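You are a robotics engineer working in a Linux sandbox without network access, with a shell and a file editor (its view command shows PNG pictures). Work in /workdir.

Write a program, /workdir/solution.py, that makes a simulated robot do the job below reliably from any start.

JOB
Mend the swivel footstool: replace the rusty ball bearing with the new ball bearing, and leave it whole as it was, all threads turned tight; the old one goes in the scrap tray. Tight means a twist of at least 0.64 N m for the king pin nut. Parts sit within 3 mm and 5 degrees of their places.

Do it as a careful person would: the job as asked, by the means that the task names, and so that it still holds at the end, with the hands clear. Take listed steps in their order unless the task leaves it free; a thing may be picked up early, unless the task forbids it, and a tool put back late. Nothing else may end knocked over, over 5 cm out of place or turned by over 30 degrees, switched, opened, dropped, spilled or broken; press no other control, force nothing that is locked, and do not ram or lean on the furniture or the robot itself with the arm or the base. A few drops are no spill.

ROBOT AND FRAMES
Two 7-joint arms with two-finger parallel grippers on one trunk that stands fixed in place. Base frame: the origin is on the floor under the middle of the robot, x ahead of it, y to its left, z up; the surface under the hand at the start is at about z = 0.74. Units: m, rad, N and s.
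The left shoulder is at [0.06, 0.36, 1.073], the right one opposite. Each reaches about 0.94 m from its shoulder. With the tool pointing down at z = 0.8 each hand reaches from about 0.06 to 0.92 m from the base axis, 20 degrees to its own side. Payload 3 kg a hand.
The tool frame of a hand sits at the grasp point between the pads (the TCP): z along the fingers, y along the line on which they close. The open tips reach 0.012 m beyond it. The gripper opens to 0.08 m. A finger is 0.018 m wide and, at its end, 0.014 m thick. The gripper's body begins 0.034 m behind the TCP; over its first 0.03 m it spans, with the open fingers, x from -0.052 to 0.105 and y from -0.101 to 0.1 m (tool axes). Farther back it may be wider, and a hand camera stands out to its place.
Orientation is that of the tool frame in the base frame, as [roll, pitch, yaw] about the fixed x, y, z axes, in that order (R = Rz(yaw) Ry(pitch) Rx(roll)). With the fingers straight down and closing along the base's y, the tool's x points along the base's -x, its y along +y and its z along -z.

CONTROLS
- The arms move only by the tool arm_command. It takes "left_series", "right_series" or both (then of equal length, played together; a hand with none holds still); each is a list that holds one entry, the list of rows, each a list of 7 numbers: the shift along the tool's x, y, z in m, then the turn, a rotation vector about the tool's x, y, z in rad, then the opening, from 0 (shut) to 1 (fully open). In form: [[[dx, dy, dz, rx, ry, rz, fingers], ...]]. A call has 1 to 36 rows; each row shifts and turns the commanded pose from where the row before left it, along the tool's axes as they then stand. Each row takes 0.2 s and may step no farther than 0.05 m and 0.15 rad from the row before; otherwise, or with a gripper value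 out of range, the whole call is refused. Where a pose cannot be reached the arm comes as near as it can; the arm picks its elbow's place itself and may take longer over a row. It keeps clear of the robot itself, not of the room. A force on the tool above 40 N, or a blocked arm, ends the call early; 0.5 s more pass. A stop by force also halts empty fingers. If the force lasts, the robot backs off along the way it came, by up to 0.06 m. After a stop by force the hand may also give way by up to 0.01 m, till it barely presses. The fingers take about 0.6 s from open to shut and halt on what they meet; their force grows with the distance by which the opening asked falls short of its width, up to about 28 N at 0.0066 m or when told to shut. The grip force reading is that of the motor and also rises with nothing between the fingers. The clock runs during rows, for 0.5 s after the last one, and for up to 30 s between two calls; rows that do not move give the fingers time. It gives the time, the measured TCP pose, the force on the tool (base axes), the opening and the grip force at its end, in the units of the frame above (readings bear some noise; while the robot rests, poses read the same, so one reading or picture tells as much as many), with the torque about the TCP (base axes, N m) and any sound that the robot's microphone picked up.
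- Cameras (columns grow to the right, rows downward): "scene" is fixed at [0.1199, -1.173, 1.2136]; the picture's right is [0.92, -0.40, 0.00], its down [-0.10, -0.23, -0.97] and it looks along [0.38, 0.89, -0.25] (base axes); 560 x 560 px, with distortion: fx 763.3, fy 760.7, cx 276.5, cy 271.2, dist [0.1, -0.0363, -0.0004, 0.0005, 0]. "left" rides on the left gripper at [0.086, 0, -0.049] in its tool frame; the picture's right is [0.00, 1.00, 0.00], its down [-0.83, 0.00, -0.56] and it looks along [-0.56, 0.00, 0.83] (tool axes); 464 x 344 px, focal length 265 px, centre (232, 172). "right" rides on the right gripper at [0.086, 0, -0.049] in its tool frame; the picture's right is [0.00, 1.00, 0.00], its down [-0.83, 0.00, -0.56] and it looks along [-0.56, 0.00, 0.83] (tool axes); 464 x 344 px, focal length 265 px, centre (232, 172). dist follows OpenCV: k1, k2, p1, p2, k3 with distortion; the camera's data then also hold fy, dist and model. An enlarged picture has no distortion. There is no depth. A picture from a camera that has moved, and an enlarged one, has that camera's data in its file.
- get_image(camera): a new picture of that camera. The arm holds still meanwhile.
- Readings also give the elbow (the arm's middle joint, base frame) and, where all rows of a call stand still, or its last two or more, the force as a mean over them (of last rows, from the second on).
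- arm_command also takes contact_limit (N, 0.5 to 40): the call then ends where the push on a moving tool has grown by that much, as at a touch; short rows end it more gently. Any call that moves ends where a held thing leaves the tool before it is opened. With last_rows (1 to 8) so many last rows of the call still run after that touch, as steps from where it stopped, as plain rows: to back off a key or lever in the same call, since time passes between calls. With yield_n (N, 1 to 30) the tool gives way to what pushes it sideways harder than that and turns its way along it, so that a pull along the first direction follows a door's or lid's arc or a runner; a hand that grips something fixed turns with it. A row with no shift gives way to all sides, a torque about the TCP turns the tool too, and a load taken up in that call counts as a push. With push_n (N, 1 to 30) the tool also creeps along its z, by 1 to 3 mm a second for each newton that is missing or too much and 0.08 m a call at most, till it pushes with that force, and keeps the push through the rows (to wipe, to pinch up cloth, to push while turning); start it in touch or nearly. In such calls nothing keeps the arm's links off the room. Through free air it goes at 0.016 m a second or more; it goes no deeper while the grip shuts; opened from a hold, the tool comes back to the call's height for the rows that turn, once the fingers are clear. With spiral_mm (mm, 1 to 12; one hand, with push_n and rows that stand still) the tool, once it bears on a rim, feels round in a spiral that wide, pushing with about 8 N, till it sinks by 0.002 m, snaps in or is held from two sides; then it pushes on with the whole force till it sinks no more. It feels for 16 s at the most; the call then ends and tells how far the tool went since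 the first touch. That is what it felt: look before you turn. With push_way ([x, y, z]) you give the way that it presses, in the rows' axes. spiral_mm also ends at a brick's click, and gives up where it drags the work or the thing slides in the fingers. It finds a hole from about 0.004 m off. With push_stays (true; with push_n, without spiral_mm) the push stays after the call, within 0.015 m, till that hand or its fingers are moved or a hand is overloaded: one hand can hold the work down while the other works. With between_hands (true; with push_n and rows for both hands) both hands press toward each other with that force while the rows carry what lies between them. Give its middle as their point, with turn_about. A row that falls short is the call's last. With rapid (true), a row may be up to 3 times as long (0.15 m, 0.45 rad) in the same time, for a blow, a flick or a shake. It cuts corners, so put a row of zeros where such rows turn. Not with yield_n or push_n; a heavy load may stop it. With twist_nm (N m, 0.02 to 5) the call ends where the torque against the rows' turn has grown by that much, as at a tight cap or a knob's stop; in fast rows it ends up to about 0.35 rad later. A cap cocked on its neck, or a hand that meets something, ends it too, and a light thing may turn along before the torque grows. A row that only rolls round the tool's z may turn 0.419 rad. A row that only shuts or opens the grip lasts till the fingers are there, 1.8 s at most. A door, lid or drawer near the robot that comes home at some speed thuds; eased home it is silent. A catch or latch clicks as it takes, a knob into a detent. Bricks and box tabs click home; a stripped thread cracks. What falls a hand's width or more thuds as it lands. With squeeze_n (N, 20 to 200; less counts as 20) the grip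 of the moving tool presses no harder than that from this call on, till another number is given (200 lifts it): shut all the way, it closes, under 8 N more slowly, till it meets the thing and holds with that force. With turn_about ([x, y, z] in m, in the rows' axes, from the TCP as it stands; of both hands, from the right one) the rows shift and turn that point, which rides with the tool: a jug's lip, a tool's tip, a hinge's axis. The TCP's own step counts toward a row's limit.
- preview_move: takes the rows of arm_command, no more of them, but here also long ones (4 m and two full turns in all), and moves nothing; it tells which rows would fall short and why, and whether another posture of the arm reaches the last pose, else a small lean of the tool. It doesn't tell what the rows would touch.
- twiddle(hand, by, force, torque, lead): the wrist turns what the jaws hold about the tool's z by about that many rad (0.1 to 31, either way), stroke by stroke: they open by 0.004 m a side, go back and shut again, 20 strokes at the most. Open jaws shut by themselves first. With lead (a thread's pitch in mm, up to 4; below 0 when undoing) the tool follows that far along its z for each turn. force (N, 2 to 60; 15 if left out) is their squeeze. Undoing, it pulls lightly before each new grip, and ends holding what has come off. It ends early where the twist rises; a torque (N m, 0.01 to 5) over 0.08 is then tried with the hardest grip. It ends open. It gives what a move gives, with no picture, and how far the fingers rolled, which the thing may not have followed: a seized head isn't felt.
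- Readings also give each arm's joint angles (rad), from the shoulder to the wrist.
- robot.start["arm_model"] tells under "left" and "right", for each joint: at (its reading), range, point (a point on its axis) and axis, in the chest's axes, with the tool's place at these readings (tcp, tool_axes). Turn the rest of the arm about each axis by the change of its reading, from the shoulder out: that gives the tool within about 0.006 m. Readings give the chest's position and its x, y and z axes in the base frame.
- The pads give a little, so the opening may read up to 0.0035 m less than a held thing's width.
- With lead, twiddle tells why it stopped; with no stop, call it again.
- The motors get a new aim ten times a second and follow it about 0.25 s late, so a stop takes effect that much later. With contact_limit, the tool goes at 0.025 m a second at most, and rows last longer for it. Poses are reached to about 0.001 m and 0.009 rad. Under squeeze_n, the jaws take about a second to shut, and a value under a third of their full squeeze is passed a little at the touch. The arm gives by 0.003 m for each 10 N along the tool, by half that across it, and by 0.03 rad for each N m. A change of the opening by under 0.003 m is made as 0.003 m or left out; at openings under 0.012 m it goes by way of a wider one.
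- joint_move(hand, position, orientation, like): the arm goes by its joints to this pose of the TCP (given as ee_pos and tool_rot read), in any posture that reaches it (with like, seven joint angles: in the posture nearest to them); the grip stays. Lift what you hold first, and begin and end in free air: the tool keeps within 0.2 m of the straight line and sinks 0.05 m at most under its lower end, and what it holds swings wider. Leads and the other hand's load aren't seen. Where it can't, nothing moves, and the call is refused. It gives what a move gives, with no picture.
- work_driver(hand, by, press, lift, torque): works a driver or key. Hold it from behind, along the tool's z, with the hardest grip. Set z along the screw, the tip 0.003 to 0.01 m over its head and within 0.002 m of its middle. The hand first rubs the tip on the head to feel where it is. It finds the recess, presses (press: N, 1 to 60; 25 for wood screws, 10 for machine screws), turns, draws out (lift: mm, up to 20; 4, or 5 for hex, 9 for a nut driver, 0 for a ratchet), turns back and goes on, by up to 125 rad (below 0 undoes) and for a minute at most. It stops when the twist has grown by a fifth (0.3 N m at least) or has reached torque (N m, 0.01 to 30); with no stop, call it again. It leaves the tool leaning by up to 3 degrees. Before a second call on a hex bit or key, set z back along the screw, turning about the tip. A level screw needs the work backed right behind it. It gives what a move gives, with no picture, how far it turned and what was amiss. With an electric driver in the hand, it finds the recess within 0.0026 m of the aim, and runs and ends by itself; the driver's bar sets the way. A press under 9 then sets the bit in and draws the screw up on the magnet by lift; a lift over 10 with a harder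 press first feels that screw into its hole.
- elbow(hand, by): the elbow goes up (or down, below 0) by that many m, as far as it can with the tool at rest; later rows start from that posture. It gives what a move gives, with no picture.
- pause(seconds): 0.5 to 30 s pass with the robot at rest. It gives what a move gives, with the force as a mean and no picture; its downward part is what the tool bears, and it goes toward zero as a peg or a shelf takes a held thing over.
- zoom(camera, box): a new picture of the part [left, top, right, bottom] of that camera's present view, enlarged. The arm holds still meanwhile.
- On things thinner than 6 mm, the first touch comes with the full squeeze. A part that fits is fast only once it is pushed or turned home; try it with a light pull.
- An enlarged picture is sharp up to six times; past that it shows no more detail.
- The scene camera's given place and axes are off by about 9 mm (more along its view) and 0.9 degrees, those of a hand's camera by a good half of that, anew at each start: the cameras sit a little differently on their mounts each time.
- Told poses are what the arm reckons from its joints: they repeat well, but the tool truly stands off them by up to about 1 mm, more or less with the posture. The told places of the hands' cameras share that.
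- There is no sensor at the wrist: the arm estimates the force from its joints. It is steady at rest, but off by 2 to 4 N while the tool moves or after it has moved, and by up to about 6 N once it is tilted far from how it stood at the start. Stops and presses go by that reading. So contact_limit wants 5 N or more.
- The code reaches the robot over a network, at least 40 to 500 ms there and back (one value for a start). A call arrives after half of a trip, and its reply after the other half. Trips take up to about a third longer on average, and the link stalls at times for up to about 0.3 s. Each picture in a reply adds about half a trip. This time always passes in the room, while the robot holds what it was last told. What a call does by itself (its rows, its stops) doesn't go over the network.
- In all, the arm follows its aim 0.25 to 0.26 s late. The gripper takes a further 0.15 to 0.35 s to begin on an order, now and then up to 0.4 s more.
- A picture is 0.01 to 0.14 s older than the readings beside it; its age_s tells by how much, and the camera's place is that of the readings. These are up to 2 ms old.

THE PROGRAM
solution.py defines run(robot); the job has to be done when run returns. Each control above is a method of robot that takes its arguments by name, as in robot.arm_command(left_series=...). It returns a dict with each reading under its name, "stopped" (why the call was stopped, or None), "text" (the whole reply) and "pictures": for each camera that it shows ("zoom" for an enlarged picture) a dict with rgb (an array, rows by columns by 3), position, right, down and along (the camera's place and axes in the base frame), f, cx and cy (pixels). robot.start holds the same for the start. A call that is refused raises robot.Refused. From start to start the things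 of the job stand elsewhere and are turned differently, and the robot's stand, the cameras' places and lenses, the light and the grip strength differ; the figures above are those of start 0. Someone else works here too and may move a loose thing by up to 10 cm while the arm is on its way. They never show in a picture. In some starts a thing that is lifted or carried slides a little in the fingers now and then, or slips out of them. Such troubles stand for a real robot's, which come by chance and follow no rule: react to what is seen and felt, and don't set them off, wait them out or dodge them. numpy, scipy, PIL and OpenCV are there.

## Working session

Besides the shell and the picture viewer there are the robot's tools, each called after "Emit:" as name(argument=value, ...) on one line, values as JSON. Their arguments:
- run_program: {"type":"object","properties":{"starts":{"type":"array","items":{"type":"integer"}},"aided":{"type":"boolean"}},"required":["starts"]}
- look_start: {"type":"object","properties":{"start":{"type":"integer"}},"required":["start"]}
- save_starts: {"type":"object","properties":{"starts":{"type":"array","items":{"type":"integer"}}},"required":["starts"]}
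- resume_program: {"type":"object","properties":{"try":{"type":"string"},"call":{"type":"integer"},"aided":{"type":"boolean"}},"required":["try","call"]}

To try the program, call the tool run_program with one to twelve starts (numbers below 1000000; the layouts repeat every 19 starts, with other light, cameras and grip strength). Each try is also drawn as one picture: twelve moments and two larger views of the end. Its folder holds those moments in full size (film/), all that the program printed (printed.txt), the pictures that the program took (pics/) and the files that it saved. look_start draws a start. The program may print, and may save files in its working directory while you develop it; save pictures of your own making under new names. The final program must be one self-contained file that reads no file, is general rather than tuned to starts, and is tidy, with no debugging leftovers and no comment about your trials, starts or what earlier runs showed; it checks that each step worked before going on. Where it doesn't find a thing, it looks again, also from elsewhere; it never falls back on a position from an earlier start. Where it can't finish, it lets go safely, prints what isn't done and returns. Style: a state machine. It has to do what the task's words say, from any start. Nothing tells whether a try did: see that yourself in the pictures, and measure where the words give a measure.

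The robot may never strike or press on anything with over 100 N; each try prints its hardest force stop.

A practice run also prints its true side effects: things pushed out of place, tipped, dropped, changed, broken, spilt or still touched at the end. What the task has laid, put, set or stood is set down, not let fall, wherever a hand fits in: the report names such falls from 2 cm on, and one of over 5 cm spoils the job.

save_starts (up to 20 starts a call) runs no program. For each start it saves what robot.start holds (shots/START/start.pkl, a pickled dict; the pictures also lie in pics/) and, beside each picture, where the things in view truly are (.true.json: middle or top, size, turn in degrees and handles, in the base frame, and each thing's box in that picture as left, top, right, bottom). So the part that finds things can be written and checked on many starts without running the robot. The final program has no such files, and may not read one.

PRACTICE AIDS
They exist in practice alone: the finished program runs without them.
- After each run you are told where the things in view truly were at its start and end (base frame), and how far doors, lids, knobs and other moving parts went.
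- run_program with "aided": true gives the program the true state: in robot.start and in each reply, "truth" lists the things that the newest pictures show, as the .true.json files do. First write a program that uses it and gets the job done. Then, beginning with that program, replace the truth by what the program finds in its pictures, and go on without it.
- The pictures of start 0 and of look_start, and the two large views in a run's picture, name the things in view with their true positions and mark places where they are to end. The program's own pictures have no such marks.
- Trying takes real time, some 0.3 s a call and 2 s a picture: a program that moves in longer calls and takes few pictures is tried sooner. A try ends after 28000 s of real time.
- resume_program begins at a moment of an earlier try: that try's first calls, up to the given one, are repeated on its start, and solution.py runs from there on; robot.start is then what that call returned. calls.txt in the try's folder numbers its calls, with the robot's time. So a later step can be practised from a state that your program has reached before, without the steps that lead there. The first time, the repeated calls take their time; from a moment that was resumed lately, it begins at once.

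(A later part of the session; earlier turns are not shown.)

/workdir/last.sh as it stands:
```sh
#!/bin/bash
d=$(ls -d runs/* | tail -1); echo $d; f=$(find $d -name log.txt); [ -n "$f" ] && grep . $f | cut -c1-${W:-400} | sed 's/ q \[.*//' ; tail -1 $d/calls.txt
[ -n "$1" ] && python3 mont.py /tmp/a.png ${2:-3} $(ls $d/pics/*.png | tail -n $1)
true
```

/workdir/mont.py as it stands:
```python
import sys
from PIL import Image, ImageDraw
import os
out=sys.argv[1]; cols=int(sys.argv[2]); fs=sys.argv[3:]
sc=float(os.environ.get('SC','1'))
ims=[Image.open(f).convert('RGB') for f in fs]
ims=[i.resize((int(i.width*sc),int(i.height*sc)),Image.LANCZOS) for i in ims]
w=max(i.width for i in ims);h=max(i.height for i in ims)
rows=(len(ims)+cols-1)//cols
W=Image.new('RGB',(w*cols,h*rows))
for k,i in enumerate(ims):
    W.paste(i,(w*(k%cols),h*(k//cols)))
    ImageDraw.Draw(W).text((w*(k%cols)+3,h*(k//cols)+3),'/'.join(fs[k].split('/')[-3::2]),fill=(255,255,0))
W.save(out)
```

```bash
cd /workdir; W=210 ./last.sh
```

```text
runs/021_start3
   0.0 p0 STATE survey real 0
  16.5 p6 sight right spanner (555.4 -111.0 743.3|-108.6° t1.6) q0.94 off [-0.3 -1.3 -3.1] TRUE(587 -25 745 -109.0° tilt 1)
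  16.5 p8 sight right new bearing (712.6 15.1 744.0|-0.1° t0.5) q0.81 off [ 1.3  1.6 -6. ] TRUE(717 13 745 -103.0° tilt 0)
  16.5 p8 tint new bearing 0.117155075 -0.5916593 [ 0.04 -0.51] [-0.07  0.08] [253.27 241.5  141.71]
  16.5 p10 sight right tray (708.0 -137.7 760.3|88.1° t0.5) q0.91 off [11.9  2.3 -4.7] TRUE(711 -140 752 -92.0° tilt 0)
  42.9 p16 sight left seat (602.5 282.4 919.0|171.9° t0.4) q0.86 off [-1.   0.9 10. ] TRUE(606 281 871 -8.0° tilt 0) TRUE(606 281 886 -8.0° tilt 0)
  42.9 p16 STATE study_seat real 62
  47.9 p17 seat ways [('(599.2 283.1 915.3|172.1° t0.8)', 0.71), ('(599.3 283.0 915.3|-7.9° t0.8)', 0.99)]
  50.0 p18 sight left seat (599.4 283.1 915.1|-7.9° t0.8) q1.00 off [0.1 0.1 6.1] TRUE(606 281 871 -8.0° tilt 0) TRUE(606 281 886 -8.0° tilt 0)
  54.3 p19 sight left seat (602.9 287.0 909.2|-8.0° t0.2) q0.97 off [1.9 5.6 0.1] TRUE(606 281 871 -8.0° tilt 0) TRUE(606 281 886 -8.0° tilt 0)
  58.1 p20 sight left seat (605.7 282.5 909.1|-7.9° t0.2) q1.00 off [-0.2 -0.1 -0. ] TRUE(606 281 871 -8.0° tilt 0) TRUE(606 281 886 -8.0° tilt 0)
  61.5 p21 sight left seat (605.9 282.5 908.8|-7.7° t0.3) q1.00 off [ 0.1 -0.1 -0.3] TRUE(606 281 871 -8.0° tilt 0) TRUE(606 281 886 -8.0° tilt 0)
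  66.4 p22 sight left seat (605.7 282.6 909.3|-7.8° t0.2) q1.00 off [-0.2 -0.   0.2] TRUE(606 281 871 -8.0° tilt 0) TRUE(606 281 886 -8.0° tilt 0)
  70.3 p23 sight left seat (605.8 282.8 909.1|-7.7° t0.1) q1.00 off [-0.1  0.1 -0.1] TRUE(606 281 871 -8.0° tilt 0) TRUE(606 281 886 -8.0° tilt 0)
  70.3 p23 calibrated left [ 1.8   0.34  8.34 -6.92 -4.68 -9.62] (605.8 282.7 909.1|-7.7° t0.0) [1.0, 0.96, 1.0, 1.0, 1.0, 1.0]
  70.3 p23 STATE lift_seat real 94
  76.0 p24 sight left seat (605.4 282.7 911.2|-7.6° t0.6) q0.99 off [-0.4  0.   2.1] TRUE(606 281 871 -8.0° tilt 0) TRUE(606 281 886 -8.0° tilt 0)
  83.2 p24 lowered False 0.4
  85.1 p24 closed on seat 0.0299 29.5 (-0.7 0.4 8.6|-0.1° t0.4) [-0.5 -0.5  1.9]
58 97.2 s get_image
```

```bash
cd /workdir; tail -30 runs/021_start3/printed.txt; wc -l src/*; cat build.sh last.sh; cat dev/dbg.py
```

```text
   77 src/p0_head.py
  126 src/p1_shapes.py
  200 src/p2_vision.py
  136 src/p3_arm.py
   52 src/p4_table.py
  365 src/p5_bench.py
  330 src/p6_job.py
 1286 total
#!/bin/bash
# ./build.sh [extra]  -> development build; ./build.sh final -> clean build
cd /workdir
if [ "$1" = final ]; then cat src/p[0-9]*.py | grep -v '#dbg$' > solution.py
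else cat src/p[0-9]*.py dev/dbg.py $1 > solution.py; fi
python3 -m py_compile solution.py
#!/bin/bash
d=$(ls -d runs/* | tail -1); echo $d; f=$(find $d -name log.txt); [ -n "$f" ] && grep . $f | cut -c1-${W:-400} | sed 's/ q \[.*//' ; tail -1 $d/calls.txt
[ -n "$1" ] && python3 mont.py /tmp/a.png ${2:-3} $(ls $d/pics/*.png | tail -n $1)
true
np.set_printoptions(precision=2, suppress=True, linewidth=200)
import pickle as _pk, time as _tm
class _D:
    def __init__(s): s.reply={}; s.n=0; s.truth=[]; s.f=open('log.txt','w'); s.meta=[]; s.t0=_tm.time()
    def picture(s,reply,arm):
        s.n+=1; s.truth=reply.get('truth',[])
        p=[v for v in reply['pictures'].values()][0]
        s.meta.append(dict(n=s.n,side=arm.side,width=arm.width,mount=arm.camera.mount.copy(),on_hand=arm.camera.on_hand,position=np.array(p['position']),f=p['f'],truth=s.truth))
        _pk.dump(s.meta,open('meta.pkl','wb'))
    def true(s,name):
        return ' '.join('TRUE(%s %s° tilt %s)'%(' '.join('%.0f'%(1000*c) for c in t['centre']),t['yaw'],t['tilt']) for t in s.truth if name in t['name'] and 'centre' in t)
DBG=_D()
def log(*a): print('%6.1f p%d'%(DBG.reply.get('time',0),DBG.n),*a,file=DBG.f,flush=True)
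def fmt(T): return 'None' if T is None else '(%.1f %.1f %.1f|%.1f° t%.1f)'%(*(T[:3,3]*1000),math.degrees(yaw_of(T)),math.degrees(tilt_of(T)))
```

```bash
cd /workdir; cat src/p0_head.py src/p1*.py src/p2*.py
```

```text
"""Mend the swivel footstool: swap its rusty ball bearing for the new one.

The left hand does the work on the stool. The right hand steadies the stool
against the spanner and carries what lies out of the left hand's reach. Things
are found by matching their outlines in the pictures of the hand cameras.

Poses are 4x4 matrices. A thing's frame lies in the middle of its top face. A
hand's frame lies at its TCP, z toward the wrist and x away from its camera.
"""
import math
from collections import namedtuple
from math import pi, radians

import cv2
import numpy as np
from scipy.ndimage import gaussian_filter1d
from scipy.spatial.transform import Rotation


# ---------------------------------------------------------------- poses

def pose(x=0.0, y=0.0, z=0.0, yaw=0.0, pitch=0.0):
    matrix = np.eye(4)
    matrix[:3, :3] = Rotation.from_euler("ZY", [yaw, pitch]).as_matrix()
    matrix[:3, 3] = x, y, z
    return matrix


def from_twist(twist):
    """The pose of a shift followed by a rotation vector."""
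    matrix = np.eye(4)
    matrix[:3, :3] = Rotation.from_rotvec(twist[3:]).as_matrix()
    matrix[:3, 3] = twist[:3]
    return matrix


def to_twist(matrix):
    return np.r_[matrix[:3, 3], Rotation.from_matrix(matrix[:3, :3]).as_rotvec()]


def inverse(matrix):
    return np.linalg.inv(matrix)


def transform(matrix, points):
    return np.asarray(points, float) @ matrix[:3, :3].T + matrix[:3, 3]


def raised(matrix, height):
    return pose(z=height) @ matrix


def yaw_of(matrix):
    return math.atan2(matrix[1, 0] - matrix[0, 1], matrix[0, 0] + matrix[1, 1])


def tilt_of(matrix):
    return math.acos(np.clip(matrix[2, 2], -1.0, 1.0))


def level(matrix):
    return pose(*matrix[:3, 3], yaw_of(matrix))


def wrap(angle, period=2 * pi):
    return (angle + period / 2) % period - period / 2


def distance(a, b):
    """The horizontal distance between two poses."""
    return float(np.linalg.norm(a[:2, 3] - b[:2, 3]))


def bearing_to(origin, point):
    return math.atan2(point[1] - origin[1], point[0] - origin[0])


# ---------------------------------------------------------------- shapes

Outline = namedtuple("Outline", "points tangents walls slack")
FINGER_SECTIONS = ([(-0.001, -0.013), (0.015, -0.013), (0.017, 0.012), (-0.001, 0.012)],
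                   [(-0.001, 0.012), (0.017, 0.008), (0.045, 0.035), (0.0, 0.035)])


def line(start, end, count, z=0.0):
    start, end = np.array([*start, z]), np.array([*end, z])
    points = start + np.linspace(0.08, 0.92, count)[:, None] * (end - start)
    return points, np.tile((end - start) / np.linalg.norm(end - start), (count, 1)), np.zeros((count, 3))


def arc(radius, count, centre=(0, 0), degrees=(0, 360), z=0.0):
    angles = np.radians(np.interp(np.arange(count) + 0.5, [0, count], degrees))
    cos, sin, zero = np.cos(angles), np.sin(angles), np.zeros(count)
    points = np.stack([centre[0] + radius * cos, centre[1] + radius * sin, zero + z], 1)
    return points, np.stack([-sin, cos, zero], 1), np.zeros((count, 3))


def lower_edge(curve, depth):
    """The foot of the wall under a curve that runs anticlockwise round a thing."""
    points, tangents, _ = curve
    return points - [0, 0, depth], tangents, np.cross(tangents, [0, 0, 1])


def moved(curves, matrix):
    turn = matrix[:3, :3].T
    return [(transform(matrix, points), tangents @ turn, walls @ turn) for points, tangents, walls in curves]


def repeated(curves, times):
    return [curve for k in range(times) for curve in moved(curves, pose(yaw=2 * pi * k / times))]


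def outline(curves, slack=0.3):
    """Joins curves drawn in millimetres; slack is how far the true edges may stray from them."""
    points, tangents, walls = (np.vstack(column) for column in zip(*curves))
    return Outline(points / 1000, tangents, walls, slack / 1000)


def slot(y):
    return [line((-33, y - 14), (27.7, y - 14), 14), line((-33, y + 14), (27.7, y + 14), 14),
            line((-40, y - 7), (-40, y + 7), 5),
            arc(7, 3, (-33, y + 7), (90, 180)), arc(7, 3, (-33, y - 7), (180, 270)),
            arc(12.3, 5, (27.7, y + 1.7), (0, 90)), arc(12.3, 5, (27.7, y - 1.7), (270, 360))]


SLOTS = outline(slot(29) + slot(-29))
SEAT = outline(slot(29) + slot(-29) + [arc(115, 110, z=-4)], slack=2.0)
NUT_FLAT = line((8.5, -4.9), (8.5, 4.9), 8)
NUT = outline(repeated([NUT_FLAT, lower_edge(NUT_FLAT, 7.5)], 6) + [arc(5.3, 24)], slack=0.2)
JAW_TURN = radians(16)
JAW_CURVES = moved([line((-5, 8.9), (13.7, 8.9), 14), line((-5, -8.9), (13.7, -8.9), 14),
                    line((-9.3, 1.5), (-5, 8.9), 5), line((-9.3, -1.5), (-5, -8.9), 5),
                    arc(19.3, 14, (-1.85, 0), (50, 125)), arc(19.3, 14, (-1.85, 0), (205, 310))], pose(yaw=JAW_TURN))
JAW = outline(JAW_CURVES, slack=0.4)
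SHANK = [line((x0, side * w0 - 2.3), (x1, side * w1 - 2.3), count, z=-2) for side in (-1, 1)
         for x0, w0, x1, w1, count in ((-165, 7.6, -100, 8.2, 16), (-100, 8.2, -45, 9.2, 14), (-45, 9.2, -22, 11.8, 5))]
SPANNER = outline(JAW_CURVES + SHANK + [arc(14, 22, (-185, -2.3), z=4), arc(9.8, 16, (-185, -2.3), z=4)], slack=1.0)
TRAY_SIDES = [line((-60, -50), (60, -50), 16), line((60, -50), (60, 50), 14)]
TRAY = outline(repeated(TRAY_SIDES + [lower_edge(side, 25) for side in TRAY_SIDES]
                        + [line((-57, -47), (57, -47), 16), line((57, -47), (57, 47), 14)], 2), slack=1.0)


def disc(radius, bore, thickness):
    rim = arc(radius, 56)
    return outline([rim, lower_edge(rim, thickness), arc(bore, 28)])


BEARING = disc(25, 6.5, 10)
RING = disc(28, 6.5, 9)
CROSS_EDGES = [line((12, -10), (90, -10), 16), line((90, -10), (90, 10), 5), line((90, 10), (12, 10), 16)]
CROSS = outline(repeated(CROSS_EDGES + [lower_edge(edge, 8) for edge in CROSS_EDGES] + [arc(4.3, 12, (75, 0))], 4),
                slack=0.4)


def carried(shape, matrix):
    """An outline as it lies in another frame."""
    return Outline(*moved([shape[:3]], matrix)[0], shape.slack)


def surroundings(shape, place, margin):
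    """Points that frame an outline, with a margin all round."""
    points = transform(place, shape.points)
    return np.vstack([points + [dx, dy, 0] for dx in (-margin, margin) for dy in (-margin, margin)])


class Thing:
    """A thing of the job: its shape, how it is held, and where it is thought to be.

    height:    of its top face over the table it lies on
    cell:      the grid on which its outline is matched from close by
    period:    the turn after which it looks the same, 0 if it is round
    footprint: discs (x, radius) that cover it and the open fingers round it
    grips:     poses of the hand in its frame; width is what the fingers then span
    standoff:  how far over a grip the hand must be to see all of it
    seated:    the height of its top face over the king pin's top, on the stool
    """

    def __init__(self, name, shape, height, cell, period, footprint, grips=(), width=0.0, standoff=0.06,
                 seated=None, detail=None):
        self.name, self.shape, self.height, self.cell, self.period = name, shape, height, cell, period
        self.footprint, self.grips, self.width, self.standoff = footprint, grips, width, standoff
        self.seated, self.detail = seated, detail or shape
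        self.place = None
        self.last_seen = None
        self.on_stool = False

    def turns(self, cell, span=None):
        """Turns close enough together for matching on this grid, over the span or all round."""
        if not self.period:
            return [0.0]
        step = 1.6 * cell / np.abs(self.detail.points if self.name == "seat" else
                                   self.shape.points - self.shape.points.mean(0)).max()
        if span is None:
            return list(np.arange(0, self.period, step))
        count = math.ceil(span / step)
        return list(np.arange(-count, count + 1) * step)

    def alike(self, place):
        """The poses in which the thing lies just as it does in this one."""
        step = {0: pi / 12, pi / 3: pi / 3}.get(self.period, 2 * pi)
        return [place @ pose(yaw=k * step) for k in range(round(2 * pi / step))]


# ---------------------------------------------------------------- vision

def camera_pose(picture):
    axes = np.stack([picture["right"], picture["down"], picture["along"]], 1)
    left, _, right = np.linalg.svd(axes)
    matrix = np.eye(4)
    matrix[:3, :3] = left @ right
    matrix[:3, 3] = picture["position"]
    return matrix


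class Camera:
    """A hand camera: its told place on the hand and the correction found for it."""

    MOUNT_SPREAD = np.array([0.004] * 3 + [0.008] * 3)

    def __init__(self, picture, hand):
        self.on_hand = inverse(hand) @ camera_pose(picture)
        self.mount = np.zeros(6)
        self.calibrated = False
        self.focal = picture["f"]
        self.centre = np.array([picture["cx"], picture["cy"]])
        self.size = np.array(picture["rgb"].shape[1::-1])

    def zoom_box(self, hand, points):
        """The part of the view that shows these points, or None for all of it."""
        local = transform(inverse(hand @ self.on_hand @ from_twist(self.mount)), points)
        pixels = self.centre + self.focal * local[:, :2] / np.maximum(local[:, 2:], 0.01)
        low, high = np.clip([pixels.min(0), pixels.max(0)], 0, self.size)
        share = max(((high - low) / self.size).max(), 1 / 6)
        if share > 0.85:
            return None
        extent = np.ceil(self.size * share)
        corner = np.clip(np.round((low + high - extent) / 2), 0, self.size - extent)
        return [int(value) for value in (*corner, *(corner + extent))]


class View:
    """One picture of a hand camera."""

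    def __init__(self, picture, camera, opening):
        self.image = np.asarray(picture["rgb"], np.float32)
        self.camera = camera
        self.told = camera_pose(picture)
        self.hand = self.told @ inverse(camera.on_hand)
        self.focal = picture["f"]
        self.centre = np.array([picture["cx"], picture["cy"]])
        self.open_sight = np.ones(self.image.shape[:2], np.uint8)
        self.open_sight[[0, -1]] = self.open_sight[:, [0, -1]] = 0
        for side in (-1, 1):
            for section in FINGER_SECTIONS:
                corners = [(x, side * (opening / 2 + y), z) for y, z in section for x in (-0.011, 0.011)]
                pixels = self.project(transform(self.hand, corners))
                cv2.fillConvexPoly(self.open_sight, cv2.convexHull(pixels.astype(np.int32)), 0)

    def pose(self, mount=None):
        return self.told @ from_twist(self.camera.mount if mount is None else mount)

    def project(self, points, mount=None):
        local = transform(inverse(self.pose(mount)), points)
        return self.centre + self.focal * local[..., :2] / np.maximum(local[..., 2:], 1e-3)

    def pixel_size(self, point):
        return np.linalg.norm(point - self.pose()[:3, 3], axis=-1) / self.focal

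    def in_sight(self, pixels):
        height, width = self.open_sight.shape
        column = np.clip(pixels[..., 0], 0, width - 1).astype(int)
        row = np.clip(pixels[..., 1], 0, height - 1).astype(int)
        return self.open_sight[row, column] > 0

    def sample(self, pixels, image=None):
        """The colours at an array of pixels of any shape."""
        flat = np.clip(pixels.reshape(len(pixels), -1, 2) - 0.5, -5, 5000).astype(np.float32)
        colours = cv2.remap(self.image if image is None else image, flat[..., 0], flat[..., 1],
                            cv2.INTER_LINEAR, borderMode=cv2.BORDER_REPLICATE)
        return colours.reshape(*pixels.shape[:-1], 3)

    def smoothed(self, point, cell):
        return cv2.GaussianBlur(self.image, (0, 0), max(0.5, 0.45 * cell / self.pixel_size(point)))

    def facing(self, outline, place):
        """The points and tangents of an outline that are not hidden by its own walls."""
        eye = transform(inverse(place), self.pose()[:3, 3])
        rays = eye - outline.points
        shown = (rays * outline.walls).sum(1) >= 0.1 * np.linalg.norm(rays, axis=1) * outline.walls.any(1)
        return outline.points[shown], outline.tangents[shown]


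def edge_field(image):
    """Edge direction (as a doubled angle) weighted by a strength that saturates at 1."""
    image = cv2.GaussianBlur(image, (0, 0), 0.7)
    gx = cv2.Sobel(image, cv2.CV_32F, 1, 0, scale=1 / 8)
    gy = cv2.Sobel(image, cv2.CV_32F, 0, 1, scale=1 / 8)
    xx, yy, xy = (cv2.transform(product, np.full((1, 3), 1 / 3)) for product in (gx * gx, gy * gy, gx * gy))
    strength = np.sqrt(xx + yy) + 1e-3
    return np.dstack([xx - yy, 2 * xy]) / (strength * (strength + 4.0))[..., None]


def match(view, outline, guesses, reach, cell):
    """Slides the outline round each guess, in its own plane; gives (score, pose), best first."""
    image = view.smoothed(guesses[0][:3, 3], cell)
    steps = int(reach / cell)
    found = []
    for guess in guesses:
        points, tangents = view.facing(outline, guess)
        eye = transform(inverse(guess), view.pose()[:3, 3])
        flat = eye[:2] + (points[:, :2] - eye[:2]) * eye[2] / (eye[2] - points[:, 2:])
        cells = np.round(flat / cell).astype(int)
        low, high = cells.min(0) - 2, cells.max(0) + 3
        template = np.zeros((*(high - low)[::-1], 2), np.float32)
        doubled = 2 * np.arctan2(tangents[:, 1], tangents[:, 0])
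        np.add.at(template, tuple((cells - low).T[::-1]), -np.stack([np.cos(doubled), np.sin(doubled)], 1))
        x, y = np.meshgrid(*(np.arange(a - steps, b + steps) * cell for a, b in zip(low, high)))
        pixels = view.project(transform(guess, np.dstack([x, y, 0 * x])))
        field = edge_field(view.sample(pixels, image)) * view.in_sight(pixels)[..., None]
        scores = cv2.matchTemplate(field, template, cv2.TM_CCORR) / len(points)
        for _ in range(1 if steps < 30 else 3):
            _, score, _, (column, row) = cv2.minMaxLoc(scores)
            found.append((score, guess @ pose((column - steps) * cell, (row - steps) * cell)))
            cv2.circle(scores, (column, row), 8, -1.0, -1)
    return sorted(found, key=lambda item: -item[0])


Edges = namedtuple("Edges", "view points pixels normals noise quality")


def find_edges(view, outline, place, reach):
    """The edge nearest to each point of the outline, sought across it as far as reach."""
    points, tangents = view.facing(outline, place)
    pixels = view.project(transform(place, points))
    seen = view.in_sight(pixels)
    points, tangents, pixels = points[seen], tangents[seen], pixels[seen]
    if len(points) < 8:
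        return Edges(view, points, pixels, pixels, np.ones(len(points)), 0.0)
    along = view.project(transform(place, points + 1e-4 * tangents)) - pixels
    along /= np.linalg.norm(along, axis=1, keepdims=True)
    normals = along[:, ::-1] * [1, -1]
    size = view.pixel_size(transform(place, points))
    reach = max(2.0, reach / np.median(size))
    offsets = np.arange(-reach - 3, reach + 3.01, 0.5)
    strip = view.sample(pixels[:, None, None] + offsets[:, None, None] * normals[:, None, None]
                        + np.array([-2.0, 0.0, 2.0])[:, None] * along[:, None, None])
    slope = np.linalg.norm(gaussian_filter1d(strip.mean(2), 1.6, axis=1, order=1), axis=2) * 2 / math.sqrt(3)
    peaks = (slope >= np.roll(slope, 1, 1)) & (slope >= np.roll(slope, -1, 1)) & (np.abs(offsets) <= reach)
    worth = peaks * slope / (slope + 10.0) * np.exp(-0.5 * (offsets / (0.7 * reach)) ** 2)
    index, best = np.arange(len(points)), np.clip(worth.argmax(1), 1, len(offsets) - 2)
    before, peak, after = (slope[index, best + step] for step in (-1, 0, 1))
    shift = offsets[best] + 0.25 * (before - after) / np.minimum(before - 2 * peak + after, -1e-6)
    sideways = np.linalg.norm(strip[index, best, 2] - strip[index, best, 0], axis=1) / 4 / math.sqrt(3)
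    good = peaks[index, best] & (peak > 1.5) & (sideways < 0.5 * peak)
    close = np.abs(shift) < np.maximum(0.8, outline.slack / size)
    quality = (good * close * np.minimum(peak / 4, 1)).sum() / max(len(points), 0.5 * len(seen))
    return Edges(view, points[good], (pixels + shift[:, None] * normals)[good], normals[good],
                 np.hypot(0.3, 0.3 * outline.slack / size[good]), quality)


def solve(edge_sets, place, expected, spread, softness=1.0, camera=None):
    """The pose that lays the outline on its edges; with a camera, also that camera's mount."""
    state = to_twist(inverse(expected) @ place)
    spread = np.asarray(spread, float)
    if camera:
        state, spread = np.r_[state, camera.mount], np.r_[spread, camera.MOUNT_SPREAD]

    def misfit(values):
        trial, mount = expected @ from_twist(values[:6]), values[6:] if camera else None
        return np.concatenate([
            ((e.view.project(transform(trial, e.points), mount) - e.pixels) * e.normals).sum(1) / e.noise
            for e in edge_sets])

    for _ in range(4):
        errors = misfit(state)
        slopes = np.stack([(misfit(state + step) - errors) / 1e-6 for step in np.eye(len(state)) * 1e-6], 1)
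        weighted = slopes.T * 0.25 / (1 + (errors / (1.5 * softness)) ** 2)
        state = state - np.linalg.solve(weighted @ slopes + np.diag(spread ** -2.0),
                                        weighted @ errors + state * spread ** -2.0)
    if camera:
        camera.mount = state[6:]
    return expected @ from_twist(state[:6])


Sighting = namedtuple("Sighting", "place quality edges")


def refine(view, outline, place, cell, spread):
    """Fits the outline closely, from a pose that is right to about a cell."""
    expected = place
    for reach, softness in ((2.5, 4.0), (1.5, 2.0), (1.0, 1.0), (0.6, 1.0)):
        place = solve([find_edges(view, outline, place, reach * cell)], place, expected, spread, softness)
    edges = find_edges(view, outline, place, 0.6 * cell)
    return Sighting(place, edges.quality, edges)


def locate(view, outline, guesses, reach, cell, spread, tries=4):
    """The best close fit of the outline round the guesses."""
    fits = [refine(view, outline, place, cell, spread)
            for _, place in match(view, outline, guesses, reach, cell)[:tries]]
    return max(fits, key=lambda fit: fit.quality)
```

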